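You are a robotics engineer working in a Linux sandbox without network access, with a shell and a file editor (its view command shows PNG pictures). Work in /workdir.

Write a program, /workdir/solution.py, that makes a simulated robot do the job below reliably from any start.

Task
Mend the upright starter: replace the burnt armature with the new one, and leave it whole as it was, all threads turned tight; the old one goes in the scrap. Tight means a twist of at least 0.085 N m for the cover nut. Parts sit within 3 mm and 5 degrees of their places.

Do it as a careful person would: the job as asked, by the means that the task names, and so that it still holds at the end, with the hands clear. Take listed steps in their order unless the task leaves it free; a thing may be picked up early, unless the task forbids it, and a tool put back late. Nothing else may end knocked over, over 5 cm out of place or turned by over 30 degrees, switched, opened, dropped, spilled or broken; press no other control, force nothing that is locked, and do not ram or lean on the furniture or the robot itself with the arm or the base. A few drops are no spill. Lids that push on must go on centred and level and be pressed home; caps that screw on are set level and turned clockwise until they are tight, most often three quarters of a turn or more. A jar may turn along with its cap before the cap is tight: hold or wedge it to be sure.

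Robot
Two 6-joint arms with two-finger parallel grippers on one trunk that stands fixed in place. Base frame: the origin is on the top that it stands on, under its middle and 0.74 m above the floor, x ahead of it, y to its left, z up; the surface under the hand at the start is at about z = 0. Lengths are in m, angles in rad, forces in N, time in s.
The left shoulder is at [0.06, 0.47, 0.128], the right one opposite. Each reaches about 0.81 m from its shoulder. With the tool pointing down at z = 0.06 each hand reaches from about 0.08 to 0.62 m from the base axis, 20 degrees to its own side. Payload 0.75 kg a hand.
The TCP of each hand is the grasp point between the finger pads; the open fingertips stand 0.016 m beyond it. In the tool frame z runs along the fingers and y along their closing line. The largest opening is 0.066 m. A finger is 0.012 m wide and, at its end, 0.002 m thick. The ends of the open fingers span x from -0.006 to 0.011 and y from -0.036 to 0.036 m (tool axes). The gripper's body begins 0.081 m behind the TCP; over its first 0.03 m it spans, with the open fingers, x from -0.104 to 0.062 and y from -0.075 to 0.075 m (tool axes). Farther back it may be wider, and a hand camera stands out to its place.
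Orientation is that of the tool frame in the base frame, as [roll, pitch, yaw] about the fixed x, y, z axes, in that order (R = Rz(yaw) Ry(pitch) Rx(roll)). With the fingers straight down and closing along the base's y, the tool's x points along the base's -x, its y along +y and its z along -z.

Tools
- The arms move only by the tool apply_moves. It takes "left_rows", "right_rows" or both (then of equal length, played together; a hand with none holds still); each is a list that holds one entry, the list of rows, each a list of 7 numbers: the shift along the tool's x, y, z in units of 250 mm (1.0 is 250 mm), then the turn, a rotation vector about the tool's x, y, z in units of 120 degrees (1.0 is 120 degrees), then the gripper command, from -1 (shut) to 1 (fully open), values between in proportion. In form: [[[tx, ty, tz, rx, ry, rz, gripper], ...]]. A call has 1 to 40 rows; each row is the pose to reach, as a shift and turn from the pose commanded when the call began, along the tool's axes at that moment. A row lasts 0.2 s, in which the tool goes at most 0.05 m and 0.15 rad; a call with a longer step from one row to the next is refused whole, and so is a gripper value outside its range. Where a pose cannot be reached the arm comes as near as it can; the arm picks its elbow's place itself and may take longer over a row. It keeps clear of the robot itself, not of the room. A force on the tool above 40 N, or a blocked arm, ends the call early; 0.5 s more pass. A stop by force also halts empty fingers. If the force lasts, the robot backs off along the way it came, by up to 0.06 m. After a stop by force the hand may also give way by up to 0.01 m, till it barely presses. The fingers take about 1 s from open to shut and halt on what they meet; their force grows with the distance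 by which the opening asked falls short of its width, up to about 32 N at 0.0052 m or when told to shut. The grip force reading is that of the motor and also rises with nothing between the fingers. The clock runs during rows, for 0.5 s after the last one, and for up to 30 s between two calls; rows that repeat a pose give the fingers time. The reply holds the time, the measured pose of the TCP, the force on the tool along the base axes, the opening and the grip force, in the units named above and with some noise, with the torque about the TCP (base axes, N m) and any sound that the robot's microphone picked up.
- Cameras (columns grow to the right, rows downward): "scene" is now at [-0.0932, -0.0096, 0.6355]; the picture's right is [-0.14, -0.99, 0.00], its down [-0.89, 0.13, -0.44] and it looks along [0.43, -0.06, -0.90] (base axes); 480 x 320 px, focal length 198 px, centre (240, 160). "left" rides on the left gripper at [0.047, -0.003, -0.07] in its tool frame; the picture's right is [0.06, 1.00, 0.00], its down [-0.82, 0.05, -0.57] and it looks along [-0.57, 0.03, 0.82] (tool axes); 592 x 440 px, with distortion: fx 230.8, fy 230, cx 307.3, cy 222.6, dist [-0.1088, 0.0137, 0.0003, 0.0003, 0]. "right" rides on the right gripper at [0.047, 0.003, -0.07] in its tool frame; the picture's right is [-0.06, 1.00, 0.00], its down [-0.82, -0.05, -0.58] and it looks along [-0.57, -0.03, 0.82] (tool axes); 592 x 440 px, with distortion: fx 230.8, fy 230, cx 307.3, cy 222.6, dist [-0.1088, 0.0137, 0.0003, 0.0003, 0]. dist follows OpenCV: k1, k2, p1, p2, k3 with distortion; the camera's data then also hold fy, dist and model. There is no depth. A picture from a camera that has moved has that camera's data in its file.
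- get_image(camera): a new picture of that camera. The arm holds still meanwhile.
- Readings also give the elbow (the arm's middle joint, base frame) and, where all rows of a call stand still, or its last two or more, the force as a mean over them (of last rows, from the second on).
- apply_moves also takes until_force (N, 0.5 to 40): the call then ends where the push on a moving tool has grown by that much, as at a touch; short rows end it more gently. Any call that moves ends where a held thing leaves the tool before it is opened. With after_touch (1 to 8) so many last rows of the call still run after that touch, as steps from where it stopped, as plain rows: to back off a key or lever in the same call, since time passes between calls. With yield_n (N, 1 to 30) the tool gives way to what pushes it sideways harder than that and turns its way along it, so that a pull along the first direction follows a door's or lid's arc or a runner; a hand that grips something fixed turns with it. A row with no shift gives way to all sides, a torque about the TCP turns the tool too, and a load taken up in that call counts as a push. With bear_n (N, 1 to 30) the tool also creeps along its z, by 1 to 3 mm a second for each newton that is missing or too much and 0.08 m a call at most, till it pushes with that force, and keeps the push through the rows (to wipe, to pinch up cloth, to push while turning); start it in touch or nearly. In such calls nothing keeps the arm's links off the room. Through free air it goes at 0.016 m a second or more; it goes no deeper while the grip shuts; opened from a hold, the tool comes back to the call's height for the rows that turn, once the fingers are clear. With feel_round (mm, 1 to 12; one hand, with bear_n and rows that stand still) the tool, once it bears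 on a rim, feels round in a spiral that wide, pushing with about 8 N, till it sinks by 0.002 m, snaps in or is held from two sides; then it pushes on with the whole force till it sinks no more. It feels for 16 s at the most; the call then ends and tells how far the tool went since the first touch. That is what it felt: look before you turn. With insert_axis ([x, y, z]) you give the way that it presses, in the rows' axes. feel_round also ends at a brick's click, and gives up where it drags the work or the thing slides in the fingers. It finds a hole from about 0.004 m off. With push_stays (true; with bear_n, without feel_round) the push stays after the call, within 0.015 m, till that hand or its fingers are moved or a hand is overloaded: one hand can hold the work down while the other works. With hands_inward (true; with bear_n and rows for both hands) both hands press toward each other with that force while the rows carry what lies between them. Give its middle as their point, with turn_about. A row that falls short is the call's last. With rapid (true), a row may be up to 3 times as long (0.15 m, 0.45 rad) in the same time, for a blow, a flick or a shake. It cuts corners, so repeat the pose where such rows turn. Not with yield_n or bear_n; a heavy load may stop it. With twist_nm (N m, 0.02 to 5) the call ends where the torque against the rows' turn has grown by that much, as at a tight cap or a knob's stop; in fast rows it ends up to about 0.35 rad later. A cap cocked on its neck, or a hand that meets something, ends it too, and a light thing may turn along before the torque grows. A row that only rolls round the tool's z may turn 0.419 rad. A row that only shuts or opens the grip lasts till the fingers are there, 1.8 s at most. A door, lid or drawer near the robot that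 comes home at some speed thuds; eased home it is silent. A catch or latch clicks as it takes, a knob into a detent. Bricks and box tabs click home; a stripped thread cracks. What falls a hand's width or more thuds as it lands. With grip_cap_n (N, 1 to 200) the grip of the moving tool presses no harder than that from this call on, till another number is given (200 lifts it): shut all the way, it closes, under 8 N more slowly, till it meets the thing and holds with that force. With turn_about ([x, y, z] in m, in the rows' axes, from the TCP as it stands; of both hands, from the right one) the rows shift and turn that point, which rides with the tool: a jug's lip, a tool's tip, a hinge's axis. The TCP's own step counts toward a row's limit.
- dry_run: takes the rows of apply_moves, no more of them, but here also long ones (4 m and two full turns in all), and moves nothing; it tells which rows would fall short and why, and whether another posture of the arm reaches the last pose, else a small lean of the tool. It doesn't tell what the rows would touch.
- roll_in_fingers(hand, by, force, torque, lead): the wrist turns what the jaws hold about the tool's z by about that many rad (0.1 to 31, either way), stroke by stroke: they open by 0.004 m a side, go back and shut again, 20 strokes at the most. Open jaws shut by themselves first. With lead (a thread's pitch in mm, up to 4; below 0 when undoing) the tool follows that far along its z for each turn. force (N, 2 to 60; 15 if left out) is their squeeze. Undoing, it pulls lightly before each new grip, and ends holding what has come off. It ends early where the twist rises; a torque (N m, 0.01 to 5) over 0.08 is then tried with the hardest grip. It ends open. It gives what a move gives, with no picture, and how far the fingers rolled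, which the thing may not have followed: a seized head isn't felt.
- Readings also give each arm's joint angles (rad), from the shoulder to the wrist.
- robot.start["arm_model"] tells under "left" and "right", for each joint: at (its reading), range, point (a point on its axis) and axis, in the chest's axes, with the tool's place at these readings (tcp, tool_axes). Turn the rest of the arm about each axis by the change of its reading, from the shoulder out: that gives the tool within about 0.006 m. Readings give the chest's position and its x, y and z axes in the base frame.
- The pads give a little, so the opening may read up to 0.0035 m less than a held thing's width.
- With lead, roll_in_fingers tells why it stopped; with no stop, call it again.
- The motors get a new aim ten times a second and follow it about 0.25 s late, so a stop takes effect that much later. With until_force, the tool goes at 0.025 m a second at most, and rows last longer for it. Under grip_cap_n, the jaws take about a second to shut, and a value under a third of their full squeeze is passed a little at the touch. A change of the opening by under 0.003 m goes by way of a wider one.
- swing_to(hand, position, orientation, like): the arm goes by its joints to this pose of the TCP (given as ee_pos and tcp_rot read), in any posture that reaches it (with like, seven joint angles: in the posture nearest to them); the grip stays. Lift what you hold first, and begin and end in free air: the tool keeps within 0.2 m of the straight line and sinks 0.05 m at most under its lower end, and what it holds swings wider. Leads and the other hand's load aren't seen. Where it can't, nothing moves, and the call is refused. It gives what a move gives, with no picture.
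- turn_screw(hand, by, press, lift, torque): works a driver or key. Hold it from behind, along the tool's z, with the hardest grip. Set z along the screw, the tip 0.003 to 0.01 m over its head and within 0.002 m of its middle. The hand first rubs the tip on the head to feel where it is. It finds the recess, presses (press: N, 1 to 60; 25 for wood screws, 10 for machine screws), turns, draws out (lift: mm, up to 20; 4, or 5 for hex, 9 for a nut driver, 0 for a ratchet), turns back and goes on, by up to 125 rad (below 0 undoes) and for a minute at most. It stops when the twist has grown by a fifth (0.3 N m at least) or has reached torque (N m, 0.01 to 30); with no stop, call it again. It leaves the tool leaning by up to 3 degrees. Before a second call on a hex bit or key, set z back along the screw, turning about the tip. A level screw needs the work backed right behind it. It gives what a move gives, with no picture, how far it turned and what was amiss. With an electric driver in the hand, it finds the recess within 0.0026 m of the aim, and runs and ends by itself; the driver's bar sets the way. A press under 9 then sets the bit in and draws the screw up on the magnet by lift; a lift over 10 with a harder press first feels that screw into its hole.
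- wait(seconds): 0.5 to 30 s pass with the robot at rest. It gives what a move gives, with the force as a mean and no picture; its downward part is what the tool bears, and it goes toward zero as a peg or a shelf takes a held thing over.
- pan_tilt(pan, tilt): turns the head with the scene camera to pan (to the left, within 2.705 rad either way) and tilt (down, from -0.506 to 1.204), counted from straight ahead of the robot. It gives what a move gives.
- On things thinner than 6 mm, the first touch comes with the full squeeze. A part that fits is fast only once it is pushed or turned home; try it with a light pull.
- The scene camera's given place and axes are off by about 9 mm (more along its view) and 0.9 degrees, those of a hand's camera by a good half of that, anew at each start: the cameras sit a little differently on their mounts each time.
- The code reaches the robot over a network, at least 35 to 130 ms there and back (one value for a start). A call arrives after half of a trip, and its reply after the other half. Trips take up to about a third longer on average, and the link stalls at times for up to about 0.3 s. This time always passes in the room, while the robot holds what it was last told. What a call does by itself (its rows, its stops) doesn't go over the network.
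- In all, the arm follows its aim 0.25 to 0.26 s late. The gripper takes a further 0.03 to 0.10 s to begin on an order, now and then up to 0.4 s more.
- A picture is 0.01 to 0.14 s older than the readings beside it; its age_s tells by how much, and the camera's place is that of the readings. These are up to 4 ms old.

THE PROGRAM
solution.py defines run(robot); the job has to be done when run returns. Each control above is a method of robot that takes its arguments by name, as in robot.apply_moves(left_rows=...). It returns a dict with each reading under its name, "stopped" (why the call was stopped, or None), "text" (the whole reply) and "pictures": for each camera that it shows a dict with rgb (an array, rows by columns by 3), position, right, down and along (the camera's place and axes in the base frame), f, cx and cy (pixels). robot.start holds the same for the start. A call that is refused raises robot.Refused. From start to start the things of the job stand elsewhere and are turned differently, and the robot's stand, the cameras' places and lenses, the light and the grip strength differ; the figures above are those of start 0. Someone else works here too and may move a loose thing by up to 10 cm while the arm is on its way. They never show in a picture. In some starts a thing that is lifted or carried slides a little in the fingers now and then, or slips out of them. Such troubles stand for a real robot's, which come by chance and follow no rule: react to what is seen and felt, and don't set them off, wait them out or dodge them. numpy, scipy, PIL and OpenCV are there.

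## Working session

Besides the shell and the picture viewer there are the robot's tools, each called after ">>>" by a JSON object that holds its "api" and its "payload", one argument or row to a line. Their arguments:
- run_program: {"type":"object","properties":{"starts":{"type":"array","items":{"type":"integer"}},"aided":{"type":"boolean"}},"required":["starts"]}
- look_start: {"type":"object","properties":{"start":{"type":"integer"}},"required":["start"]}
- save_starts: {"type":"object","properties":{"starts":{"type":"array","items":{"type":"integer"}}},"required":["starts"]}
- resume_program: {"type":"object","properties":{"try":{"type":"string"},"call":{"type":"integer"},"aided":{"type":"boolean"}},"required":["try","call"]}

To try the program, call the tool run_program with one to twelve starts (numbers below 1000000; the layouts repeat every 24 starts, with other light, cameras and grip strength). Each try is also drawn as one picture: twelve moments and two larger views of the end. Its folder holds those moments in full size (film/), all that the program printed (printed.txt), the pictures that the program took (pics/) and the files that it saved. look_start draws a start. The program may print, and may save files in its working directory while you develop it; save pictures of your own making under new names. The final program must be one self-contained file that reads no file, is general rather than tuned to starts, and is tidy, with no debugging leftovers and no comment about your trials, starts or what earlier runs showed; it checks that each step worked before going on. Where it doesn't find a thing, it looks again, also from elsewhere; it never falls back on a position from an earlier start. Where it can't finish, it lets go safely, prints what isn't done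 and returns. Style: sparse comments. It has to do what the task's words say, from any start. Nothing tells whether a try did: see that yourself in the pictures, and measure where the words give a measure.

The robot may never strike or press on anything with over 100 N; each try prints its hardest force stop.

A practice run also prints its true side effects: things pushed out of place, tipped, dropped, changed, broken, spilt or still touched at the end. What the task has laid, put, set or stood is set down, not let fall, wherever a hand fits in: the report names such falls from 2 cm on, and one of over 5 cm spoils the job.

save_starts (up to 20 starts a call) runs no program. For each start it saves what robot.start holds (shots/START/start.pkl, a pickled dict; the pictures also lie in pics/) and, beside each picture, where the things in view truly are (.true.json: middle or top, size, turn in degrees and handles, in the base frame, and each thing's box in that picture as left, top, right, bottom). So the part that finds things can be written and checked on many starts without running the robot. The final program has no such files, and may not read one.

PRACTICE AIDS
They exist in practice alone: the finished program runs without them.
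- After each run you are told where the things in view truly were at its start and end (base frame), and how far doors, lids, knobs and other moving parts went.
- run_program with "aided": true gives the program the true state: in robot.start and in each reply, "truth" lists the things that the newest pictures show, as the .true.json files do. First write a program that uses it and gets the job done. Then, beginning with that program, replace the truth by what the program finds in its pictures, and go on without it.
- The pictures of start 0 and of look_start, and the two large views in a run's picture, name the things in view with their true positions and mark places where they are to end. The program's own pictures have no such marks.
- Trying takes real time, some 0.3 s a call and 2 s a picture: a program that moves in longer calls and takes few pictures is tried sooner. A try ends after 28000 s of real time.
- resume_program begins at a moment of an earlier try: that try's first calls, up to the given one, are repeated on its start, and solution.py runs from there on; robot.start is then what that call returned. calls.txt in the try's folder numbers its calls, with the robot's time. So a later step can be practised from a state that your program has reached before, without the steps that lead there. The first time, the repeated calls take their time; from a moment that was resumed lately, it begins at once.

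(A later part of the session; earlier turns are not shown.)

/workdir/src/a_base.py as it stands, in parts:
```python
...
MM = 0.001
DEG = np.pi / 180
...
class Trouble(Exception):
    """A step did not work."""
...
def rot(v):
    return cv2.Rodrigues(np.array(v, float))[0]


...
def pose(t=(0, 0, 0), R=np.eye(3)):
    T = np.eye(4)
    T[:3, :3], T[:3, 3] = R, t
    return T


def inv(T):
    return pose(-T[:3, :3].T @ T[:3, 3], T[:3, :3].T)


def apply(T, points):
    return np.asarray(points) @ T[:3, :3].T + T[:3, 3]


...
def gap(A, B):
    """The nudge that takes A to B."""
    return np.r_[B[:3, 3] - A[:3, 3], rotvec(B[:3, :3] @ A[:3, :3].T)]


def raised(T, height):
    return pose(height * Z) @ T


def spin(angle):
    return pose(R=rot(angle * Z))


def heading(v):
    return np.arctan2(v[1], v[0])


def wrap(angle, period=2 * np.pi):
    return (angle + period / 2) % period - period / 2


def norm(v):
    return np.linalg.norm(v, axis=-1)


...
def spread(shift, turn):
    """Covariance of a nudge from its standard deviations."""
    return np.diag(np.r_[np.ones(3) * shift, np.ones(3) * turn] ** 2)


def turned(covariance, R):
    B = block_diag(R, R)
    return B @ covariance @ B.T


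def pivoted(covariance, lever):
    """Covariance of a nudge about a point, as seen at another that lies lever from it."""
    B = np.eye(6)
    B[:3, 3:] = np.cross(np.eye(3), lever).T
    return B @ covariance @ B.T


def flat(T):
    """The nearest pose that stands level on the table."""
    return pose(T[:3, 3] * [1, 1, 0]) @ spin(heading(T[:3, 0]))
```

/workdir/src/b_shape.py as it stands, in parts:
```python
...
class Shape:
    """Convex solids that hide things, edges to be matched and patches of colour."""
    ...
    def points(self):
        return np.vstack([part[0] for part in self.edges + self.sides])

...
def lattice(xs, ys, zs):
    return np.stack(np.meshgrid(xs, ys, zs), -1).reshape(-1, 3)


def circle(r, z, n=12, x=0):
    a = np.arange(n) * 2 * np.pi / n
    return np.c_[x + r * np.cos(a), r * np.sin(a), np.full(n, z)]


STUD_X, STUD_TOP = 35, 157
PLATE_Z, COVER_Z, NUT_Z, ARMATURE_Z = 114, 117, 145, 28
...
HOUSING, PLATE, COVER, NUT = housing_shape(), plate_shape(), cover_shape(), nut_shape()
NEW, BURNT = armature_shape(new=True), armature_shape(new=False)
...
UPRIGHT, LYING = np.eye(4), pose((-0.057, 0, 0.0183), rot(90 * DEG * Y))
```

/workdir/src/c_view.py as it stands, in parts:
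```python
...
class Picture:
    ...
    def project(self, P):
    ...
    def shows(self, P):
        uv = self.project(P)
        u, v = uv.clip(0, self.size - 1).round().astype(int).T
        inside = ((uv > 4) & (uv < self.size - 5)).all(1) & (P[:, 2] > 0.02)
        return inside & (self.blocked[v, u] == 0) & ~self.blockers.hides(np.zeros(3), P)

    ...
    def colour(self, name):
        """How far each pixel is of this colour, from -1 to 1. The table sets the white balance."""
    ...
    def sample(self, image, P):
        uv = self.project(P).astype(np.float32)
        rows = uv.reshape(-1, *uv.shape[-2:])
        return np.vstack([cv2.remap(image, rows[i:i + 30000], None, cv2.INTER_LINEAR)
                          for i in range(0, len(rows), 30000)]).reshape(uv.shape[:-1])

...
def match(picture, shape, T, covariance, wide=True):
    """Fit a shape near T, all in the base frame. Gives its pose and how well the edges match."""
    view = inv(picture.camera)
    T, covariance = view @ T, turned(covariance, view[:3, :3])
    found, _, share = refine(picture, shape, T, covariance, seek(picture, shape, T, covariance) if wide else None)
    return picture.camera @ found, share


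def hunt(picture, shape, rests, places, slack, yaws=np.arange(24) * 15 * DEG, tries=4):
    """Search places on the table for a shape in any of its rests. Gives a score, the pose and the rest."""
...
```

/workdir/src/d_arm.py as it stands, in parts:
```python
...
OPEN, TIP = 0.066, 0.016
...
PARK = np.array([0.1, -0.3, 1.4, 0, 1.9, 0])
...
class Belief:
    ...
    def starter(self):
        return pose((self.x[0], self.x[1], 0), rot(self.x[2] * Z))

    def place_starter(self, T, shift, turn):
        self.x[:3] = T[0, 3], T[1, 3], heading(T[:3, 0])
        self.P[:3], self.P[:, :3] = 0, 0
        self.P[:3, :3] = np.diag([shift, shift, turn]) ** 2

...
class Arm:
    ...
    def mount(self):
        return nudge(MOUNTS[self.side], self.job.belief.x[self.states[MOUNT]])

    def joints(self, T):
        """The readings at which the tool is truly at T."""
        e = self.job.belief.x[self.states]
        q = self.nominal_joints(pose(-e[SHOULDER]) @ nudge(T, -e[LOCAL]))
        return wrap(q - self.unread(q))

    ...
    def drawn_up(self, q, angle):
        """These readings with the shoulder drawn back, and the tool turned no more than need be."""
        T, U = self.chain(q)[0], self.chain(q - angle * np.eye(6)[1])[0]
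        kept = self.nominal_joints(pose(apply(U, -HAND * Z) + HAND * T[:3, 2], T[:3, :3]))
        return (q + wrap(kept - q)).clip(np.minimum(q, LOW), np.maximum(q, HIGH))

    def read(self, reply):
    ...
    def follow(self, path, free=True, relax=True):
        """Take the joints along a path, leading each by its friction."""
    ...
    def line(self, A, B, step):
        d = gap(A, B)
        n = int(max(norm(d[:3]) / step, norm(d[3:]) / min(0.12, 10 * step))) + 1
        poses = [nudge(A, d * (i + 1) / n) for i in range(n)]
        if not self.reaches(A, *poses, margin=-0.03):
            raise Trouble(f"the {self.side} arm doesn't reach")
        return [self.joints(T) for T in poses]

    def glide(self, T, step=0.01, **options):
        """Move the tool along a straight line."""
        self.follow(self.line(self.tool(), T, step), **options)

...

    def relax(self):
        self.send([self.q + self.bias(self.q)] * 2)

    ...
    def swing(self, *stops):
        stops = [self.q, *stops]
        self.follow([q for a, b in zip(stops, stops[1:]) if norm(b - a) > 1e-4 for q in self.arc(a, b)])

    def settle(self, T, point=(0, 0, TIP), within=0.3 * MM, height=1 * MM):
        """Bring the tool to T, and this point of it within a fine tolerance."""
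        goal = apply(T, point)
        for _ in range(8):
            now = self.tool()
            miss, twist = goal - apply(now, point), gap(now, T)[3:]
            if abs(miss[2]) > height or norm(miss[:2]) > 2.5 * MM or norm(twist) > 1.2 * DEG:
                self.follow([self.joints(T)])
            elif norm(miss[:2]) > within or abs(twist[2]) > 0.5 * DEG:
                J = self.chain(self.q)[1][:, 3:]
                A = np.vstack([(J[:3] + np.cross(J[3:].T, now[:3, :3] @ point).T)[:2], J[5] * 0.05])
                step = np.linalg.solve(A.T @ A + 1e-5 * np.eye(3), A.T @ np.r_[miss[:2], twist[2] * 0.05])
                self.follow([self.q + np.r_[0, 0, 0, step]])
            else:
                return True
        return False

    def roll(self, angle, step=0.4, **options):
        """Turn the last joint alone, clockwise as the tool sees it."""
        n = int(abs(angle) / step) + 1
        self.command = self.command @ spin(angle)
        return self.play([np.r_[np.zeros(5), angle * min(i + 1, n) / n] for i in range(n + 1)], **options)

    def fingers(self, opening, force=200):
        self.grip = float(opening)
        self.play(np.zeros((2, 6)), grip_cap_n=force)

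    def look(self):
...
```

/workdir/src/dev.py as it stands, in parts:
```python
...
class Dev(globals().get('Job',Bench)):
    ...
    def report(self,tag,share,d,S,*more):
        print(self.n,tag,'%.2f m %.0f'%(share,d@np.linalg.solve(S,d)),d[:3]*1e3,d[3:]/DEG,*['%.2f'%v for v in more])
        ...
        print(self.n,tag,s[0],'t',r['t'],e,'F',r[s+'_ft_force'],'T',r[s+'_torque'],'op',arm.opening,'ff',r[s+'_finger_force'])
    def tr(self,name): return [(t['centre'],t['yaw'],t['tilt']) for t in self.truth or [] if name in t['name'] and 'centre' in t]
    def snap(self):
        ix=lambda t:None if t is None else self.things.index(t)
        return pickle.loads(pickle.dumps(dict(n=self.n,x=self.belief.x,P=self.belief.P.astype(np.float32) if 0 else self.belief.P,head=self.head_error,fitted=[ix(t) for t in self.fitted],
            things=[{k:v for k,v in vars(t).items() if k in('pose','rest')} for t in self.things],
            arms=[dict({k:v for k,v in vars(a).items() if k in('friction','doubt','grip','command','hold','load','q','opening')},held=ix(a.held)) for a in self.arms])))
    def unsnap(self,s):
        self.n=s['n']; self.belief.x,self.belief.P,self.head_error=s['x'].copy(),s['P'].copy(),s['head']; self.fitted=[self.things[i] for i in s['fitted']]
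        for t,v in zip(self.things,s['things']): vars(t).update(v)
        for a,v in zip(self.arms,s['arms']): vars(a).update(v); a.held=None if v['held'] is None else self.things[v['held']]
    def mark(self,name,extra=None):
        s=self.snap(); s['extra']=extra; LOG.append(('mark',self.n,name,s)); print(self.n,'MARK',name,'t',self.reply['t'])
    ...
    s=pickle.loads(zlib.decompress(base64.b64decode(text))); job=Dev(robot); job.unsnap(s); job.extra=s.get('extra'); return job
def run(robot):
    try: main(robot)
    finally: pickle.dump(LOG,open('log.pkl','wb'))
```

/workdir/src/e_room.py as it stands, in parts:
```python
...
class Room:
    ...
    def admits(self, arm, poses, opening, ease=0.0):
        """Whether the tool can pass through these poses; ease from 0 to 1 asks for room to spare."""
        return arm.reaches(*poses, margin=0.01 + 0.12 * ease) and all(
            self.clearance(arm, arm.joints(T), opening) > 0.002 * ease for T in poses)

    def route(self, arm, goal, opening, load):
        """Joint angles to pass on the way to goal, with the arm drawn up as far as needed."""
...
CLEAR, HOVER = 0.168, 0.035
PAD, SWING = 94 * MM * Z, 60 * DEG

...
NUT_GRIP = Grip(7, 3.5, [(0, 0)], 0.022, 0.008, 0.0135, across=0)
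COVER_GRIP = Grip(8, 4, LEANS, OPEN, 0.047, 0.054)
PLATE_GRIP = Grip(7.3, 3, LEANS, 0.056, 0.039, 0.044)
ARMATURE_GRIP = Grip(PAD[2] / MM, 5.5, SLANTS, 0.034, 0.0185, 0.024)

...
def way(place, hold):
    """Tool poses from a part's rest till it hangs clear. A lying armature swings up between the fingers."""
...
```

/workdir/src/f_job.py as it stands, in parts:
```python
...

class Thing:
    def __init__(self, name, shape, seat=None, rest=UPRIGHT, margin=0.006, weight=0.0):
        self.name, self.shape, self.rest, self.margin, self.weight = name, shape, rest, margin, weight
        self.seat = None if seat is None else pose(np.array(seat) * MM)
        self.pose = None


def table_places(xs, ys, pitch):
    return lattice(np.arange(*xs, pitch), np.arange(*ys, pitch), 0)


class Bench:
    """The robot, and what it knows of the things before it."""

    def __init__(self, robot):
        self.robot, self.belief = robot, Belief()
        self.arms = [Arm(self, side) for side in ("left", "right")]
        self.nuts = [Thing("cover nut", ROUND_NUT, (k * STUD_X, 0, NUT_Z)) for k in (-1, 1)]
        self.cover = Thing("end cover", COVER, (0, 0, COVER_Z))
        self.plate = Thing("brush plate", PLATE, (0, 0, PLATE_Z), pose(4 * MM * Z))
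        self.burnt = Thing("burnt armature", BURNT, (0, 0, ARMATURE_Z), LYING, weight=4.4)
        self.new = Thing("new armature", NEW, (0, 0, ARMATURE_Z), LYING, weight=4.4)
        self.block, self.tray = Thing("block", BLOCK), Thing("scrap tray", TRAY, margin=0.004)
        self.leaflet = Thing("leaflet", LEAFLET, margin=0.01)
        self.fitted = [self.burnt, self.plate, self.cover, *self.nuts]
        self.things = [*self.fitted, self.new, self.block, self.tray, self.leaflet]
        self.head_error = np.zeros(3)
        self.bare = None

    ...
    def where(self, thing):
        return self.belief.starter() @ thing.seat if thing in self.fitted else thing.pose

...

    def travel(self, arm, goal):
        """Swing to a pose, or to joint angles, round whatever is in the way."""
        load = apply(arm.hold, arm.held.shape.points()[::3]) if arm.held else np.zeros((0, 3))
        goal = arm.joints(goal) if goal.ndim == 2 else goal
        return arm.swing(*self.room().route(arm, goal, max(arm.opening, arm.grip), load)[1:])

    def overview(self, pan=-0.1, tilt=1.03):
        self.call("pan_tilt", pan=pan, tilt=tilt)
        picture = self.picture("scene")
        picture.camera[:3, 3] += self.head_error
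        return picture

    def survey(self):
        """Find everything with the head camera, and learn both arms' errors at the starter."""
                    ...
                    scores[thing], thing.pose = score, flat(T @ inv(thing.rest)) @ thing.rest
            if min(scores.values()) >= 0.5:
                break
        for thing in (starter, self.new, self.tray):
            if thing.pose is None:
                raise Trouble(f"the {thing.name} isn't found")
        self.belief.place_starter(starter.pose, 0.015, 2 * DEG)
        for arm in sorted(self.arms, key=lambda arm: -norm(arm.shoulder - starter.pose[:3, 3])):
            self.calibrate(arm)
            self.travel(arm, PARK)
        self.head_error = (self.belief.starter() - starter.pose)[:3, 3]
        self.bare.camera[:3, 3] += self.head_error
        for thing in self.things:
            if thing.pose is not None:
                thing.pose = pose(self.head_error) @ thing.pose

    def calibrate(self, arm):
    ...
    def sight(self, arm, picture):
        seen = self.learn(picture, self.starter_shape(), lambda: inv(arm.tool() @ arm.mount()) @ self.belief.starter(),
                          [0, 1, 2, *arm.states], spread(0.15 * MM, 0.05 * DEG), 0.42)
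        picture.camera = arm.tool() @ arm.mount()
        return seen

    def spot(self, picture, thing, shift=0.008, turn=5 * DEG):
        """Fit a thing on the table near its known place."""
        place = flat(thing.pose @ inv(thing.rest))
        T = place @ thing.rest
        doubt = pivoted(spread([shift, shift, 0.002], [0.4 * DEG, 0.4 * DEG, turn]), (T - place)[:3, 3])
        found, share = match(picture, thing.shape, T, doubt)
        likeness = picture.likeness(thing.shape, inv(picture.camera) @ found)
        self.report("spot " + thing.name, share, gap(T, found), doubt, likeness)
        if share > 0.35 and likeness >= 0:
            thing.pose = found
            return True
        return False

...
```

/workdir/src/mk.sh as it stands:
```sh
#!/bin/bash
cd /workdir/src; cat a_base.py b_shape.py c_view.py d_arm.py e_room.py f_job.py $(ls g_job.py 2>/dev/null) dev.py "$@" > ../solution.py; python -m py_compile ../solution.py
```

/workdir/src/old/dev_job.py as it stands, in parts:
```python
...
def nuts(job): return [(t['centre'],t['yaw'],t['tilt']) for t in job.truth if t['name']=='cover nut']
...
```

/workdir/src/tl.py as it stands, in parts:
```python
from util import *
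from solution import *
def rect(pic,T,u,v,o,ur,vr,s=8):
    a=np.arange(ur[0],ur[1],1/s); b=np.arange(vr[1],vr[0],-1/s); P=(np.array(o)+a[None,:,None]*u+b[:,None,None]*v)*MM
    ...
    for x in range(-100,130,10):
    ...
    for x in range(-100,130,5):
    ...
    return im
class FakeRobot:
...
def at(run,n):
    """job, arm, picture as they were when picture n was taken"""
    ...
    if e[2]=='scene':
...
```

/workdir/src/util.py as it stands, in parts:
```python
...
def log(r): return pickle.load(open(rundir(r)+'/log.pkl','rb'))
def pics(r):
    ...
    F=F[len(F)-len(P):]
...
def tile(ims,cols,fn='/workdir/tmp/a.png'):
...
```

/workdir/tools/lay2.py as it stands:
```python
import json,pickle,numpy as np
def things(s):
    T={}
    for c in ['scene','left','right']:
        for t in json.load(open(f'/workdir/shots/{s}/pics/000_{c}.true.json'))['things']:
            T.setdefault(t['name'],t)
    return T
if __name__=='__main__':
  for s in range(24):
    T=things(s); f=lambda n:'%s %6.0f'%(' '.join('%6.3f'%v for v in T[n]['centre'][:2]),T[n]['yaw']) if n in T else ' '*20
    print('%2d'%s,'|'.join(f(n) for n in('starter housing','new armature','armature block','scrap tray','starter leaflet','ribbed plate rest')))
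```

```bash
cd /workdir/src; python - <<'E'
s=open('d_arm.py').read()
a=s.index("    def glide("); b=s.index("    def relax(")
s=s[:a]+'''    def glide(self, *poses, step=0.01, **options):
        """Move the tool along straight lines."""
        poses = [self.tool(), *poses]
        self.follow([q for A, B in zip(poses, poses[1:]) for q in self.line(A, B, step)], **options)

    def lower(self, depth, step=0.004, lag=0.0022):
        """Go straight down until something is met. Gives whether it was."""
        top, slack = self.tool(), 0.0015
        for down in np.linspace(0, depth, int(depth / step) + 2)[1:]:
            self.glide(raised(top, -down), step=step / 2.5, free=False, relax=False)
            behind = self.tool()[2, 3] - top[2, 3] + down
            self.job.trace(self, "lower", raised(top, -down))
            if behind > slack + lag:
                return True
            slack = max(min(slack, behind), -0.0015)
        return False

'''+s[b:]
open('d_arm.py','w').write(s)

s=open('f_job.py').read()
a=s.index("class Thing:"); b=s.index("def table_places")
s=s[:a]+'''class Thing:
    def __init__(self, name, shape, rest=UPRIGHT, margin=0.006):
        self.name, self.shape, self.rest, self.margin = name, shape, rest, margin
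        self.pose = None


class Part(Thing):
    """A part of the starter. It meets its guides at the height entry, and fits in so many turns."""

    def __init__(self, name, shape, grip, seat, entry, turns, rest=UPRIGHT, weight=0.0):
        super().__init__(name, shape, rest)
        self.grip, self.seat, self.entry = grip, pose(np.array(seat) * MM), entry * MM
        self.turns, self.weight = turns, weight

    def alike(self, T):
        """The poses in which it looks as it does at T."""
        return [T @ spin(2 * np.pi * k / self.turns) for k in range(self.turns if T[2, 2] > 0.5 else 1)]


'''+s[b:]
a=s.index("        self.nuts = "); b=s.index("        self.block, self.tray")
s=s[:a]+'''        self.nuts = [Part("cover nut", NUT, NUT_GRIP, (k * STUD_X, 0, NUT_Z), STUD_TOP, 12) for k in (-1, 1)]
        self.cover = Part("end cover", COVER, COVER_GRIP, (0, 0, COVER_Z), STUD_TOP - 20, 2)
        self.plate = Part("brush plate", PLATE, PLATE_GRIP, (0, 0, PLATE_Z), STUD_TOP, 2, pose(4 * MM * Z))
        self.burnt, self.new = (Part(name, shape, ARMATURE_GRIP, (0, 0, ARMATURE_Z), PLATE_Z, 24, LYING, 4.4)
                                for name, shape in (("burnt armature", BURNT), ("new armature", NEW)))
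'''+s[b:]
a=s.index("    def travel("); b=s.index("    def overview(")
s=s[:a]+'''    def travel(self, arm, goal):
        """Swing to a pose, or to joint angles, round whatever is in the way. The other arm makes room."""
        for other in self.arms:
            if other is not arm and norm(other.q - PARK) > 0.2:
                self.move(other, PARK)
        self.move(arm, arm.joints(goal) if goal.ndim == 2 else goal)

    def move(self, arm, goal):
        load = apply(arm.hold, arm.held.shape.points()[::2]) if arm.held else np.zeros((0, 3))
        if norm(goal - arm.q) > 0.003:
            arm.swing(*self.room().route(arm, goal, max(arm.opening, arm.grip), load)[1:])

'''+s[b:]
s=s.replace("            self.calibrate(arm)\n            self.travel(arm, PARK)\n","            self.calibrate(arm)\n")
a=s.index("    def spot("); 
s=s[:a]+'''    def spot(self, picture, thing, shift=0.008, height=0.002, turn=5 * DEG):
        """Fit a loose thing near its known place."""
        middle = (thing.pose @ inv(thing.rest))[:3, 3]
        doubt = pivoted(spread([shift, shift, height], [0.4 * DEG, 0.4 * DEG, turn]), thing.pose[:3, 3] - middle)
        found, share = match(picture, thing.shape, thing.pose, doubt)
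        likeness = picture.likeness(thing.shape, inv(picture.camera) @ found)
        self.report("spot " + thing.name, share, gap(thing.pose, found), doubt, likeness)
        if share > 0.4 and likeness >= 0:
            thing.pose = found
            return True
        return False

    def sight_held(self, arm, picture):
        """Fit the held part in the tool."""
        tool, pad, shape = arm.tool(), np.array([0.0034, 0, TIP - 0.005]), arm.held.shape
        picture.blockers, best = Shape(), (0.35, None)
        for slide, pivot in ((0.002, 4 * DEG), (0.006, 15 * DEG)):
            doubt = pivoted(spread([slide, 0.4 * MM, slide], [1 * DEG, pivot, 1.5 * DEG]), arm.hold[:3, 3] - pad)
            found, share = match(picture, shape, tool @ arm.hold, turned(doubt, tool[:3, :3]))
            self.report("held " + arm.held.name, share, gap(arm.hold, inv(tool) @ found), doubt)
            if share > best[0]:
                best = (share + 0.03, inv(tool) @ found)
            if share > 0.58:
                break
        if best[1] is None:
            raise Trouble(f"the {arm.held.name} isn't seen in the hand")
        arm.hold = best[1]
        picture.blockers = Shape((shape, inv(arm.mount()) @ arm.hold))


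'''
open('f_job.py','w').write(s)
E
cat > g_job.py <<'E'
# ---------------------------------------------------------------- the job

PITCH, THREAD = 0.8 * MM, 5 * MM
STROKE = 300 * DEG
TIGHT = 0.14
LIGHT_GRIP = 10
PROBES = np.array([(0, 0), (0, 0), (1, 0), (-1, 0), (0, 1), (0, -1), (1.4, 1.4), (-1.4, -1.4), (1.4, -1.4), (-1.4, 1.4)])


class Job(Bench):
    def mend(self):
        self.survey()
        for part in (*self.nuts, self.cover, self.plate):
            self.persist(self.set_aside, part)
        self.persist(self.scrap, self.burnt)
        for part in (self.new, self.plate, self.cover):
            self.persist(self.install, part)
        for nut in self.nuts:
            self.persist(self.install, nut)
            self.persist(self.tighten, nut)

    def persist(self, step, part):
        step(part)

    # Steps

    def set_aside(self, part):
        if part in self.fitted:
            self.take(part, self.free_places(part))
        if self.holder(part):
            self.put_down(self.holder(part), self.free_places(part))

    def scrap(self, part):
        places = [self.tray.pose @ pose(4 * MM * Z) @ spin(a * DEG) @ LYING for a in (0, 180, 12, -12, 168, 192)]
        if not self.holder(part):
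            self.take(part, places)
        self.put_down(self.holder(part), places)

    def install(self, part):
        if not self.holder(part):
            self.take(part, self.seats(part))
        arm = self.holder(part)
        self.insert(arm)
        self.release(arm)
        self.check_seated(arm, part)

    def tighten(self, nut):
        arm, hold = self.approach(nut, self.seats(nut))
        idle = []
        for count in range(12):
            if not self.stroke(arm, nut, 1, step=0.4 if count < 5 else 0.15, twist_nm=0.08):
                idle.append(arm.twist)
                continue
            for _ in range(7):
                arm.roll(2.5 * DEG)
                self.trace(arm, "twist")
                if arm.twist - np.median(idle or [0.13]) > TIGHT:
                    arm.relax()
                    arm.fingers(nut.grip.wide)
                    nut.seat[2, 3] = NUT_Z * MM
                    arm.glide(raised(arm.tool(), HOVER))
                    return self.check_seated(arm, nut)
        raise Trouble("the cover nut doesn't get tight")

    # Choosing

    def holder(self, part):
        return next((arm for arm in self.arms if arm.held is part), None)

    def seats(self, part):
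        return part.alike(self.belief.starter() @ part.seat)

    def free_places(self, part):
        """Poses on bare table, away from all things."""
        xs, ys = np.arange(-0.03, 0.6, 0.005), np.arange(-0.5, 0.5, 0.005)
        grid = lattice(xs, ys, 0)
        seen = apply(inv(self.bare.camera), grid)
        bare = (self.bare.sample(self.bare.colour("table"), seen) > -0.4) & self.bare.shows(seen)
        bare = cv2.medianBlur(np.uint8(bare).reshape(len(ys), len(xs)), 3)
        free = 0.005 * cv2.distanceTransform(np.pad(bare, 1), cv2.DIST_L2, 5)[1:-1, 1:-1].ravel()
        coarse = np.flatnonzero((grid[:, 0] > 0.07) & (np.round(grid[:, :2] / 0.005) % 4 == 0).all(1))
        grid, free = grid[coarse], free[coarse]
        things = [(HOUSING, self.belief.starter())] + [
            (thing.shape, thing.pose) for thing in self.things if thing.pose is not None and thing is not part]
        for shape, T in things:
            free = np.minimum(free, norm(grid[:, None, :2] - apply(T, shape.points())[:, :2]).min(1))
        need = 0.04 if part in self.nuts else 0.06
        need = min(need + 0.01, np.sort(free)[-12])
        return [pose(p) @ spin(a) @ part.rest for p in grid[free >= need] for a in np.arange(12) * 30 * DEG]

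    def plan(self, part, targets):
        """An arm and a hold that take the part from where it is to one of the targets."""
        room, here = self.room(part), self.where(part)
        arms = sorted(self.arms, key=lambda arm: norm(arm.shoulder - here[:3, 3]))
        sources = sorted(part.alike(here), key=lambda T: -T[:3, 0] @ (here[:3, 3] - arms[0].shoulder))
        for ease in (1, 0.4, 0):
            for hold in part.grip.holds:
                for arm in arms:
                    fits = lambda place: room.admits(arm, way(place, hold), part.grip.wide, ease)
                    source = next(filter(fits, sources), None)
                    if source is not None and any(map(fits, targets[::len(targets) // 150 * 2 + 1])):
                        if part in self.fitted:
                            part.seat = inv(self.belief.starter()) @ source
                        else:
                            part.pose = source
                        return arm, hold
        raise Trouble(f"no hand can move the {part.name}")

    def choose(self, arm, places):
        """The place for the held part that takes the least motion."""
        room = self.room()
        effort = lambda place: norm((arm.joints(way(place, arm.hold)[-1]) - arm.q) * [1, 1, 0.6, 0.4, 0.4, 0.15])
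        places = sorted(places, key=effort)
        for ease in (1, 0.4, 0):
            for place in places:
                if room.admits(arm, way(place, arm.hold), arm.held.grip.wide, ease):
                    return place
        raise Trouble(f"the {arm.held.name} can't be put in place as it is held")

    # Taking

    def approach(self, part, targets):
        """Bring open fingers round the part."""
        arm = hold = None
        for _ in range(6):
            if arm is None or not self.room(part).admits(arm, way(self.where(part), hold), part.grip.wide):
                arm, hold = self.plan(part, targets)
            arm.grip, before = part.grip.wide, self.where(part)
            self.travel(arm, raised(way(before, hold)[0], min(HOVER, CLEAR - before[2, 3])))
            self.find(arm, part)
            if norm(gap(before, self.where(part))[:3]) < 0.003:
                T = way(self.where(part), hold)[0]
                arm.glide(raised(T, 0.01), T, step=0.005)
                arm.settle(T, within=0.7 * MM)
                self.trace(arm, "round " + part.name, T)
                if norm(gap(T, arm.tool())[:3]) < 0.002:
                    return arm, hold
                arm.glide(raised(arm.tool(), HOVER), free=False)
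        raise Trouble(f"the fingers don't get round the {part.name}")

    def find(self, arm, part):
        picture = arm.look()
        if part in self.fitted:
            if not self.sight(arm, picture):
                raise Trouble("the starter isn't seen")
        elif not self.spot(picture, part, height=0.003 if part.weight else 0.001):
            self.search(arm, part)

    def search(self, arm, part):
        x, y = (part.pose @ inv(part.rest))[:2, 3]
        arm.grip = OPEN
        self.travel(arm, arm.drawn_up(arm.q, 0.25))
        picture = arm.look()
        score, T, _ = hunt(picture, part.shape, [part.rest], table_places((x - 0.14, x + 0.14), (y - 0.14, y + 0.14), 0.004), 0.003)
        print("search", part.name, score, T[:3, 3])
        if score < 0.35:
            raise Trouble(f"the {part.name} isn't found")
        part.pose = flat(T @ inv(part.rest)) @ part.rest

    def take(self, part, targets):
        arm, hold = self.approach(part, targets)
        place = self.where(part)
        if part in self.nuts and part in self.fitted:
            self.unscrew(arm, part)
            path = [raised(arm.tool(), CLEAR - place[2, 3] - THREAD)]
        else:
            arm.fingers(0, LIGHT_GRIP if place[2, 2] < 0.5 else 200)
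            path = way(place, hold)[1:]
        self.trace(arm, "pinched")
        if not part.grip.least < arm.opening < part.grip.most:
            arm.fingers(part.grip.wide)
            arm.glide(raised(arm.tool(), HOVER))
            raise Trouble(f"the fingers miss the {part.name}")
        arm.held, arm.hold, arm.load, part.pose = part, hold, part.weight, None
        if part in self.fitted:
            self.fitted.remove(part)
        if place[2, 2] < 0.5:
            arm.glide(*path[:-1], step=0.005, free=False)
            arm.fingers(0)
            path = path[-1:]
        arm.glide(*path, step=0.005, free=False)
        self.trace(arm, "lifted", path[-1])
        self.watch(arm)

    def watch(self, arm, starter=False):
        """See how the held part sits in the fingers."""
        picture = arm.look()
        self.sight_held(arm, picture)
        if starter:
            self.sight(arm, picture)

    # Putting

    def carry(self, arm, places, starter=False):
        """Bring the held part over one of these places, and give that place."""
        for _ in range(4):
            place, hold = self.choose(arm, places), arm.hold
            self.travel(arm, way(place, hold)[-1])
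            self.watch(arm, starter)
            if norm(gap(hold, arm.hold)[3:]) < 3 * DEG:
                return place
        raise Trouble(f"the {arm.held.name} doesn't keep still in the fingers")

    def put_down(self, arm, places):
        part, place = arm.held, self.carry(arm, places)
        path = way(place, arm.hold)[::-1]
        arm.glide(*path[:-1], raised(path[-1], 0.007), step=0.006, free=False)
        arm.hold = inv(path[-1]) @ place
        arm.lower(0.016, step=0.003)
        self.release(arm)
        if not self.spot(arm.look(), part, 0.004):
            print("NOT SEEN", part.name)

    def release(self, arm):
        part, arm.load = arm.held, 0.0
        arm.relax()
        part.pose = arm.tool() @ arm.hold
        arm.fingers(part.grip.wide)
        arm.held = None
        arm.glide(raised(arm.tool(), min(HOVER, CLEAR - part.pose[2, 3])), step=0.006)

    def insert(self, arm):
        """Lower the held part onto its seat, feeling round where it is stopped on the way."""
        part = arm.held
        before = self.belief.starter()
        part.seat = inv(before) @ self.carry(arm, self.seats(part), starter=True)
        rise = part.entry - part.seat[2, 3] + 0.003
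        for probe in PROBES * (2 * MM if part.weight else 0.8 * MM):
            aim = lambda: pose(np.r_[probe, rise]) @ self.belief.starter() @ part.seat @ inv(arm.hold)
            arm.glide(aim(), step=0.005)
            self.watch(arm, starter=True)
            arm.settle(aim(), point=arm.hold[:3, 3])
            self.trace(arm, "aimed", aim())
            arm.lower(rise + 0.005, step=0.005)
            self.watch(arm)
            short = gap(self.belief.starter() @ part.seat, arm.tool() @ arm.hold)
            print("   short", short * np.repeat([1e3, 1 / DEG], 3))
            if short[2] < 0.0018:
                return
            rise = min(short[2] + 0.004, rise)
        raise Trouble(f"the {part.name} doesn't go home")

    def check_seated(self, arm, part):
        picture = arm.look()
        if part not in self.fitted:
            self.fitted.append(part)
        part.pose = None
        self.sight(arm, picture)
        seat = self.where(part)
        doubt = spread([0.7 * MM, 0.7 * MM, 2 * MM], [1.5 * DEG, 1.5 * DEG, 1.5 * DEG])
        picture.blockers = Shape((HOUSING, inv(picture.camera) @ self.belief.starter()))
        found, share = match(picture, part.shape, seat, doubt)
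        self.report("seated " + part.name, share, gap(seat, found), doubt)

    # Nuts

    def stroke(self, arm, nut, sense, **options):
        """Grip a nut afresh and turn it: sense 1 does it up, -1 undoes it. Gives whether the twist rose."""
        hold = NUT_GRIP.holds[0]
        for skipped in np.array([0, 20, 40]) * DEG:
            if arm.grip != NUT_GRIP.wide:
                arm.fingers(NUT_GRIP.wide)
            arm.roll(sense * (skipped - STROKE / 2) - arm.sign * arm.q[5])
            T = pose(self.where(nut)[:3, 3]) @ spin(heading((arm.tool() @ hold)[:3, 0])) @ inv(hold)
            arm.settle(T, within=1 * MM, height=0.8 * MM, twist=2 * DEG)
            arm.fingers(0)
            if arm.opening < 0.0108:
                break
        if not NUT_GRIP.least < arm.opening < NUT_GRIP.most:
            raise Trouble("the fingers miss the cover nut")
        start = arm.q[5]
        stopped = arm.roll(sense * STROKE / 2 - arm.sign * start, **options)
        height = nut.seat[2, 3] - PITCH * arm.sign * (arm.q[5] - start) / (2 * np.pi)
        nut.seat[2, 3] = np.clip(height, NUT_Z * MM, NUT_Z * MM + THREAD)
        self.trace(arm, "stroke %.0f" % (arm.sign * (arm.q[5] - start) / DEG), T)
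        return stopped

    def unscrew(self, arm, nut):
        """Undo a nut till a light pull lifts it."""
        for _ in range(13):
            self.stroke(arm, nut, -1)
            if nut.seat[2, 3] > NUT_Z * MM + THREAD - 1e-5:
                T = raised(arm.tool(), 0.0045)
                arm.glide(T, step=0.002, free=False, relax=False)
                self.trace(arm, "pulled", T)
                if T[2, 3] - arm.tool()[2, 3] < 0.0022:
                    return
                arm.relax()
        raise Trouble("the cover nut doesn't come off")


E
python - <<'E'
s=open('/workdir/src/d_arm.py').read()
s=s.replace("within=0.3 * MM, height=1 * MM):","within=0.3 * MM, height=1 * MM, twist=0.5 * DEG):")
s=s.replace("miss, twist = goal - apply(now, point)","miss, turn = goal - apply(now, point)").replace("norm(twist) > 1.2 * DEG","norm(turn[:2]) > 1.2 * DEG or abs(turn[2]) > 3 * DEG").replace("abs(twist[2]) > 0.5 * DEG","abs(turn[2]) > twist").replace("twist[2] * 0.05","turn[2] * 0.05")
open('/workdir/src/d_arm.py','w').write(s)
s=open('/workdir/src/dev.py').read()
s=s.replace("    def tr(self","""    def trace(self,arm,tag,T=None):
        r=self.reply; s=arm.side; now=arm.tool()
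        e='' if T is None else 'err %s %s'%(np.round(gap(T,now)[:3]*1e3,1),np.round(gap(T,now)[3:]/DEG,1))
        print(self.n,' ',tag,s[0],'z %.1f'%((now@arm.hold if arm.held else now)[2,3]*1e3),e,'F',r[s+'_ft_force'],'Tz',arm.twist,'op',arm.opening)
    def persist(self,step,part):
        self.mark('%s %d'%(step.__name__,self.things.index(part))); super().persist(step,part)
    def tr(self""")
s=s.replace("if k in('pose','rest')","if k in('pose','rest','seat')").replace("fitted=[ix(t) for t in self.fitted],","fitted=[ix(t) for t in self.fitted],")
s=s.replace("def run(robot):\n    try: main(robot)","def run(robot):\n    try: main(robot)")
s=s.replace("            things=[{k:v","            things=[{k:v").rstrip('\n')+'\n'
open('/workdir/src/dev.py','w').write(s)
E
cat > e8.py <<'E'
def main(robot):
    job=Dev(robot); job.mend(); job.travel(job.arms[0],PARK); job.mark('end')
E
./mk.sh e8.py; cat > t14.py <<'E'
from tl import *
import time
ims=[]
for st in (0,2,14,15):
    run='012_start%d'%st; m=[e for e in log(run) if e[0]=='mark'][0]; n=[k for k,(f,e) in pics(run).items() if e[2]=='scene'][0]
    job,_,pic=at(run,n); job.unsnap(m[3]); pic.camera[:3,3]+=job.head_error; job.bare=pic
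    im=cv2.resize(pic.rgb[...,::-1],None,fx=2,fy=2)
    for part,c in ((job.nuts[0],(0,255,255)),(job.cover,(0,255,0))):
        t0=time.time(); P=job.free_places(part); 
        for T in P[::12]: u,v=pic.project(apply(inv(pic.camera),T[:3,3])); cv2.circle(im,(int(2*u),int(2*v)),2,c,-1)
    for part in (*job.nuts,job.cover,job.plate,job.burnt,job.new):
        t0=time.time(); T=job.seats(part) if part is job.new else [job.tray.pose@pose(4*MM*Z)@spin(a*DEG)@LYING for a in (0,180,12,-12,168,192)] if part is job.burnt else job.free_places(part)
        arm,hold=job.plan(part,T); t1=time.time(); arm.held,arm.hold=part,hold
        if part in job.fitted: job.fitted.remove(part)
        P=job.choose(arm,T); arm.held=None; print(st,part.name,arm.side,[i for i,h in enumerate(part.grip.holds) if h is hold],P[:2,3],'%.1f %.1f'%(t1-t0,time.time()-t1)); part.pose=P
    ims.append(im[60:560,100:900])
tile(ims,2)
E
python t14.py
```

```text
0 cover nut left [0] [0.4  0.36] 0.2 1.7
0 cover nut left [0] [0.46 0.4 ] 0.2 1.5
0 end cover left [0] [0.32 0.34] 0.2 0.8
0 brush plate left [0] [0.22 0.32] 0.4 0.4Traceback (most recent call last):
  File "/workdir/src/t14.py", line 13, in <module>
    arm,hold=job.plan(part,T); t1=time.time(); arm.held,arm.hold=part,hold
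             ~~~~~~~~^^^^^^^^
  File "/workdir/solution.py", line 1235, in plan
    raise Trouble(f"no hand can move the {part.name}")
solution.Trouble: no hand can move the burnt armature
```

```bash
cd /workdir/src; cat >> tl.py <<'E'
sys.path.insert(0,'/workdir/tools')
from lay2 import things
found=pickle.load(open('/workdir/tmp/found.pkl','rb'))
def layout(k):
    T=things(k); o={}
    for n in ('starter housing','new armature','armature block','scrap tray','starter leaflet'):
        F=found[k,n]; yaw=heading(F[:3,0])
        if n in T:
            y=T[n]['yaw']*DEG+(np.pi/2 if n in('new armature','starter leaflet') else 0); y=yaw+wrap(y-yaw,np.pi); o[n]=pose((*T[n]['centre'][:2],0),rot(y*Z))
            if 'leaf' in n: o[n]=o[n]@pose((-.0965,0,0))
        else: o[n]=pose((*F[:2,3],0),rot(yaw*Z))
    job=Dev(FakeRobot(k)); job.belief.place_starter(o['starter housing'],.001,.01)
    job.new.pose=o['new armature']@LYING; job.block.pose=o['armature block']; job.tray.pose=o['scrap tray']; job.leaflet.pose=o['starter leaflet']
    return job
E
cat > t15.py <<'E'
from tl import *
for k in range(24):
    job=layout(k); job.fitted=[]; room=job.room(job.new); g=ARMATURE_GRIP; out=''
    seats=job.seats(job.new); tr=[job.tray.pose@pose(4*MM*Z)@spin(a*DEG)@LYING for a in (0,180,12,-12,168,192)]
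    cnt=lambda A,P,h:sum(room.admits(A,way(p,h),g.wide,.4) for p in P)
    for A in job.arms:
        out+=' | '+A.side[0]+' '
        for h in g.holds[:12]: out+='%2d '%cnt(A,seats,h) if cnt(A,[job.new.pose],h) else ' . '
    A=job.arms[1]; out+=' || '
    for h in g.holds[:11]: out+='%d/%-2d '%(cnt(A,tr,h),cnt(A,seats,h))
    print('%2d'%k,out)
E
python t15.py
```

```text
 0  | l  0  0  .  0  .  .  .  .  0  0  .  0  | r  .  .  .  0  .  0  0  .  .  .  .  0  || 6/0  6/0  6/0  6/0  6/0  6/0  0/0  0/0  6/0  6/0  6/0  
 1  | l  0  0  0  .  .  .  .  .  .  .  .  .  | r  0  0  0  0  .  0  .  .  .  .  .  0  || 6/0  6/0  6/0  6/0  6/0  5/0  0/0  0/0  6/0  6/0  6/0  
 2  | l  0  0  0  0  .  0  .  .  0  0  0  0  | r  0  0  0  0  0  0  .  .  0  0  0  0  || 6/0  6/0  6/0  4/0  6/0  3/0  0/0  0/0  6/0  6/0  6/0  
 3  | l  .  .  .  0  .  0  0  .  .  .  .  0  | r  0  0  0  0  0  0  0  .  .  .  .  .  || 5/0  4/0  5/0  3/0  5/0  3/0  0/0  0/0  5/0  4/0  5/0  
 4  | l  0  0  0  0  0  0  0  .  0  0  0  0  | r  0  0  0  0  0  .  .  .  .  .  .  .  || 6/0  6/0  6/0  6/0  6/0  6/0  0/0  0/0  6/0  6/0  6/0  
 5  | l  .  .  .  .  .  .  .  .  .  .  .  .  | r  0  0  0  0  0  0  .  .  0  0  0  0  || 6/0  6/0  6/0  6/0  6/0  6/0  0/0  0/0  6/0  6/0  6/0  
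 6  | l  .  .  .  .  .  .  .  .  .  .  .  .  | r  .  .  .  .  .  .  .  .  .  .  .  .  || 6/0  6/0  6/0  4/0  6/0  3/0  0/0  0/0  6/0  6/0  6/0  
 7  | l  0  0  0  0  0  0  .  .  0  0  0  0  | r  .  .  0  .  0  .  .  .  .  .  0  .  || 6/0  6/0  6/0  6/0  6/0  6/0  0/0  0/0  6/0  6/0  6/0  
 8  | l  0  0  0  .  0  .  .  .  0  0  0  0  | r  0  0  0  0  0  0  .  .  0  0  0  0  || 6/0  6/0  6/0  6/0  6/0  5/0  0/0  0/0  6/0  6/0  6/0  
 9  | l  0  .  0  .  0  .  .  .  0  0  0  0  | r  .  .  .  .  .  .  .  .  .  .  .  .  || 6/0  6/0  6/0  6/0  6/0  4/0  0/0  0/0  6/0  6/0  6/0  
10  | l  .  .  .  .  .  .  .  .  .  .  .  .  | r  0  0  0  0  0  .  .  .  0  0  0  0  || 6/0  6/0  6/0  6/0  6/0  5/0  0/0  0/0  6/0  6/0  6/0  
11  | l  .  .  .  .  .  .  .  .  .  .  0  .  | r  .  .  .  .  .  .  .  .  .  .  0  .  || 6/0  5/0  6/0  4/0  6/0  3/0  0/0  0/0  6/0  5/0  6/0  
12  | l  .  .  .  .  0  .  .  .  .  .  .  .  | r  0  0  0  0  0  0  0  .  0  0  0  0  || 6/0  6/0  6/0  6/0  6/0  4/0  0/0  0/0  6/0  6/0  6/0  
13  | l  .  .  .  .  .  .  .  .  .  .  .  .  | r  0  .  0  .  0  .  .  .  0  .  0  .  || 6/0  6/0  6/0  6/0  6/0  6/0  0/0  0/0  6/0  6/0  6/0  
14  | l  .  .  .  .  .  .  .  .  .  .  .  .  | r  0  0  0  0  0  0  0  .  0  0  0  0  || 6/0  6/0  6/0  6/0  6/0  6/0  0/0  0/0  6/0  6/0  6/0  
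15  | l  0  0  0  0  0  0  0  .  0  0  0  0  | r  .  .  0  .  0  .  .  .  .  .  0  .  || 6/0  5/0  6/0  5/0  6/0  4/0  0/0  0/0  6/0  6/0  6/0  
16  | l  .  .  .  .  .  0  0  .  .  .  .  .  | r  0  0  0  0  0  0  .  .  0  0  0  0  || 6/0  6/0  6/0  6/0  6/0  6/0  0/0  0/0  6/0  6/0  6/0  
17  | l  .  .  .  .  .  .  .  .  .  .  .  .  | r  .  .  .  .  .  .  .  .  .  .  .  .  || 6/0  6/0  6/0  6/0  6/0  5/0  0/0  0/0  6/0  6/0  6/0  
18  | l  .  .  0  .  0  .  .  .  .  .  .  .  | r  0  0  0  0  0  0  .  .  0  0  0  0  || 5/0  4/0  4/0  3/0  4/0  3/0  0/0  0/0  5/0  2/0  5/0  
19  | l  0  .  .  .  .  .  .  .  0  0  .  0  | r  0  .  0  .  0  .  .  .  .  .  0  .  || 6/0  6/0  6/0  6/0  6/0  6/0  0/0  0/0  6/0  6/0  6/0  
20  | l  .  .  .  .  .  .  .  .  .  .  .  .  | r  .  .  .  .  .  .  .  .  0  0  0  0  || 6/0  6/0  6/0  6/0  6/0  6/0  0/0  0/0  6/0  6/0  6/0  
21  | l  .  .  .  .  .  .  .  .  .  .  .  .  | r  .  .  .  .  0  .  .  .  0  0  0  .  || 6/0  6/0  6/0  6/0  6/0  6/0  0/0  0/0  6/0  6/0  6/0  
22  | l  .  0  .  0  .  0  0  .  .  0  .  0  | r  0  0  0  .  0  .  .  .  0  0  0  .  || 6/0  6/0  6/0  6/0  6/0  6/0  0/0  0/0  6/0  6/0  6/0  
23  | l  0  0  .  .  .  .  .  .  .  .  .  .  | r  0  0  .  0  .  0  0  .  .  .  .  .  || 6/0  6/0  6/0  6/0  6/0  6/0  0/0  0/0  6/0  6/0  6/0  
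```

```bash
cd /workdir/src; sed -i 's/PAD, SWING = 94 \* MM/PAD, SWING = 96.5 * MM/; s/Grip(PAD\[2\] \/ MM, 5.5/Grip(PAD[2] \/ MM, 4.5/' e_room.py; ./mk.sh e8.py; cat > t15.py <<'E'
from tl import *
def up(P,h):
    w=way(P,h); return [raised(w[0],z) for z in (0,.03,.065,.08)]
for k in range(24):
    job=layout(k); job.fitted=[]; room=job.room(job.new); g=ARMATURE_GRIP; out=''
    seats=job.seats(job.new); tr=[job.tray.pose@pose(4*MM*Z)@spin(a*DEG)@LYING for a in (0,180,12,-12,168,192)]
    cnt=lambda A,P,h:sum(room.admits(A,way(p,h),g.wide,.4) for p in P)
    for A in job.arms:
        out+=' | '+A.side[0]+' '
        for h in g.holds[:13]:
            a,b=cnt(A,[job.new.pose],h),room.admits(A,up(job.new.pose,h),g.wide,.4)
            out+='%2d%s '%(cnt(A,seats,h),' au+'[a+2*b]) if a or b else ' .  '
    A=job.arms[1]; out+=' || '
    for h in g.holds[:5]: out+='%d/%-2d '%(cnt(A,tr,h),cnt(A,seats,h))
    print('%2d'%k,out)
E
python t15.py
```

```text
 0  | l  3+  3+  .   9a  .   .   .   .   2+  2+  .   7a  .   | r  0u  0u  .   0+  .   0+  0+  .   .   0u  .   0+  .   || 6/0  6/0  6/2  6/0  6/2  
 1  | l  3+  3a  3+  .   2u  .   .   .   2u  .   1u  .   .   | r  3+  2+  3+  0+  4u  0+  .   .   3u  2u  4u  0+  .   || 6/3  6/2  6/3  6/0  6/4  
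 2  | l  3+  3+  3+  2+  4u  0+  .   .   3+  3+  4+  2+  4u  | r  3+  3+  3+  0+  4+  0+  .   .   2+  2+  2+  1+  3+  || 6/3  6/3  6/3  4/0  6/4  
 3  | l  3u  3u  .   3+  .   0+  1+  .   .   3u  .   3+  .   | r  3+  1+  3+  0+  4+  0+  0+  .   .   .   .   .   .   || 5/3  4/1  5/3  3/0  5/4  
 4  | l  3+  2+  3+  0+  4+  0+  0+  .   3+  2+  4+  0+  4+  | r  3+  3+  3+  2a  4+  .   .   .   .   .   .   .   .   || 6/3  6/3  6/3  6/2  6/4  
 5  | l  .   .   .   .   .   8u  .   .   .   .   .   .   .   | r  3+  3+  3+  5+  2+  3+  .   .   2+  2+  2+  3+  2+  || 6/3  6/3  6/3  6/5  6/2  
 6  | l  .   .   .   .   .   .   .   .   .   .   .   .   .   | r  .   .   .   .   .   .   .   .   .   .   .   .   .   || 6/2  6/0  6/3  4/0  6/3  
 7  | l  3+  2+  3+  0+  3+  0+  0u  .   2+  2+  2+  0+  3+  | r  .   .   3a  .   4+  .   .   .   .   .   4a  .   4+  || 6/3  6/2  6/3  6/0  6/4  
 8  | l  5+  6a  5+  .   5+  .   .   .   5+  6a  6+  .   4+  | r  1+  0+  2+  0+  2+  0+  .   .   1+  0+  3+  0+  2+  || 6/1  6/0  6/2  6/0  6/2  
 9  | l  3+  .   3+  .   3+  .   .   .   2+  2+  3+  3+  3+  | r  .   .   .   .   .   .   .   .   .   .   .   3u  .   || 6/3  6/3  6/3  6/3  6/3  
10  | l  .   .   .   .   .   .   .   .   .   .   .   .   .   | r  3+  2+  3+  1+  3+  .   .   .   3+  3+  3+  1+  3+  || 6/3  6/2  6/3  6/1  6/3  
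11  | l  .   .   .   .   .   .   .   .   .   .   4+  .   4+  | r  .   .   .   .   .   .   .   .   .   .   3+  .   3+  || 6/2  5/0  6/3  4/0  6/3  
12  | l  .   .   .   .   4+  .   .   .   .   .   .   .   .   | r  3+  0+  3+  0+  3+  0+  0+  .   2+  0+  2+  0+  2+  || 6/3  6/0  6/3  6/0  6/3  
13  | l  3u  .   .   .   .   .   .   .   3u  .   .   .   .   | r  0+  .   1+  .   2+  .   .   .   0+  .   1+  .   2+  || 6/0  6/0  6/1  6/0  6/2  
14  | l  .   .   .   .   .   .   2u  .   .   .   .   .   .   | r  2+  1+  2+  0+  4+  0+  0a  .   2+  1+  3+  0+  4+  || 6/2  6/1  6/2  6/0  6/4  
15  | l  5+  5+  4+  8+  5+ 16+  5+  .   5+  5+  5+  6+  5+  | r  .   .   3+  .   3+  .   .   .   .   .   2+  .   2+  || 5/0  5/0  6/3  5/0  6/3  
16  | l  .   .   .   5u  .  15+  2+  .   .   .   .   3u  .   | r  3+  3+  3+  2+  2+  0a  .   .   2+  2+  2+  2+  2+  || 6/3  6/3  6/3  6/2  6/2  
17  | l  .   .   .   .   .   .   .   .   .   .   .   .   .   | r  .   .   .   .   .   .   .   .   .   .   .   .   .   || 6/3  6/3  6/3  6/3  6/2  
18  | l  .   .   .   .   4+  .   .   .   .   .   .   .   .   | r  0+  0+  2+  0+  3+  0+  .   .   0+  0+  2+  0+  2+  || 5/0  4/0  4/2  3/0  4/3  
19  | l  3+  .   3u  .   4u  .   .   .   3+  4+  4u  7+  .   | r  2+  .   1+  .   1+  .   .   .   .   .   0+  .   0+  || 6/2  6/0  6/1  6/0  6/1  
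20  | l  .   .   .   .   .   .   .   .   .   .   .   .   .   | r  .   .   .   .   .   0u  .   .   0+  0+  1+  0+  2+  || 6/0  6/0  6/0  6/0  6/2  
21  | l  .   .   .   .   .   .   .   .   .   .   .   .   .   | r  .   .   .   .   2+  .   .   .   0+  0+  0+  .   2+  || 6/0  6/0  6/0  6/0  6/2  
22  | l  6u  6+  6u 10+  .  15+  6+  .   6u  6+  4u  7+  .   | r  0+  0a  0+  .   1+  .   .   .   0+  0a  1+  .   1+  || 6/0  6/0  6/0  6/0  6/1  
23  | l  4+  4a  3u  .   4u  .   .   .   .   4u  .   .   .   | r  0+  0+  3u  0+  3u  0+  0+  .   .   0u  .   0u  .   || 6/0  6/0  6/3  6/0  6/3  
```

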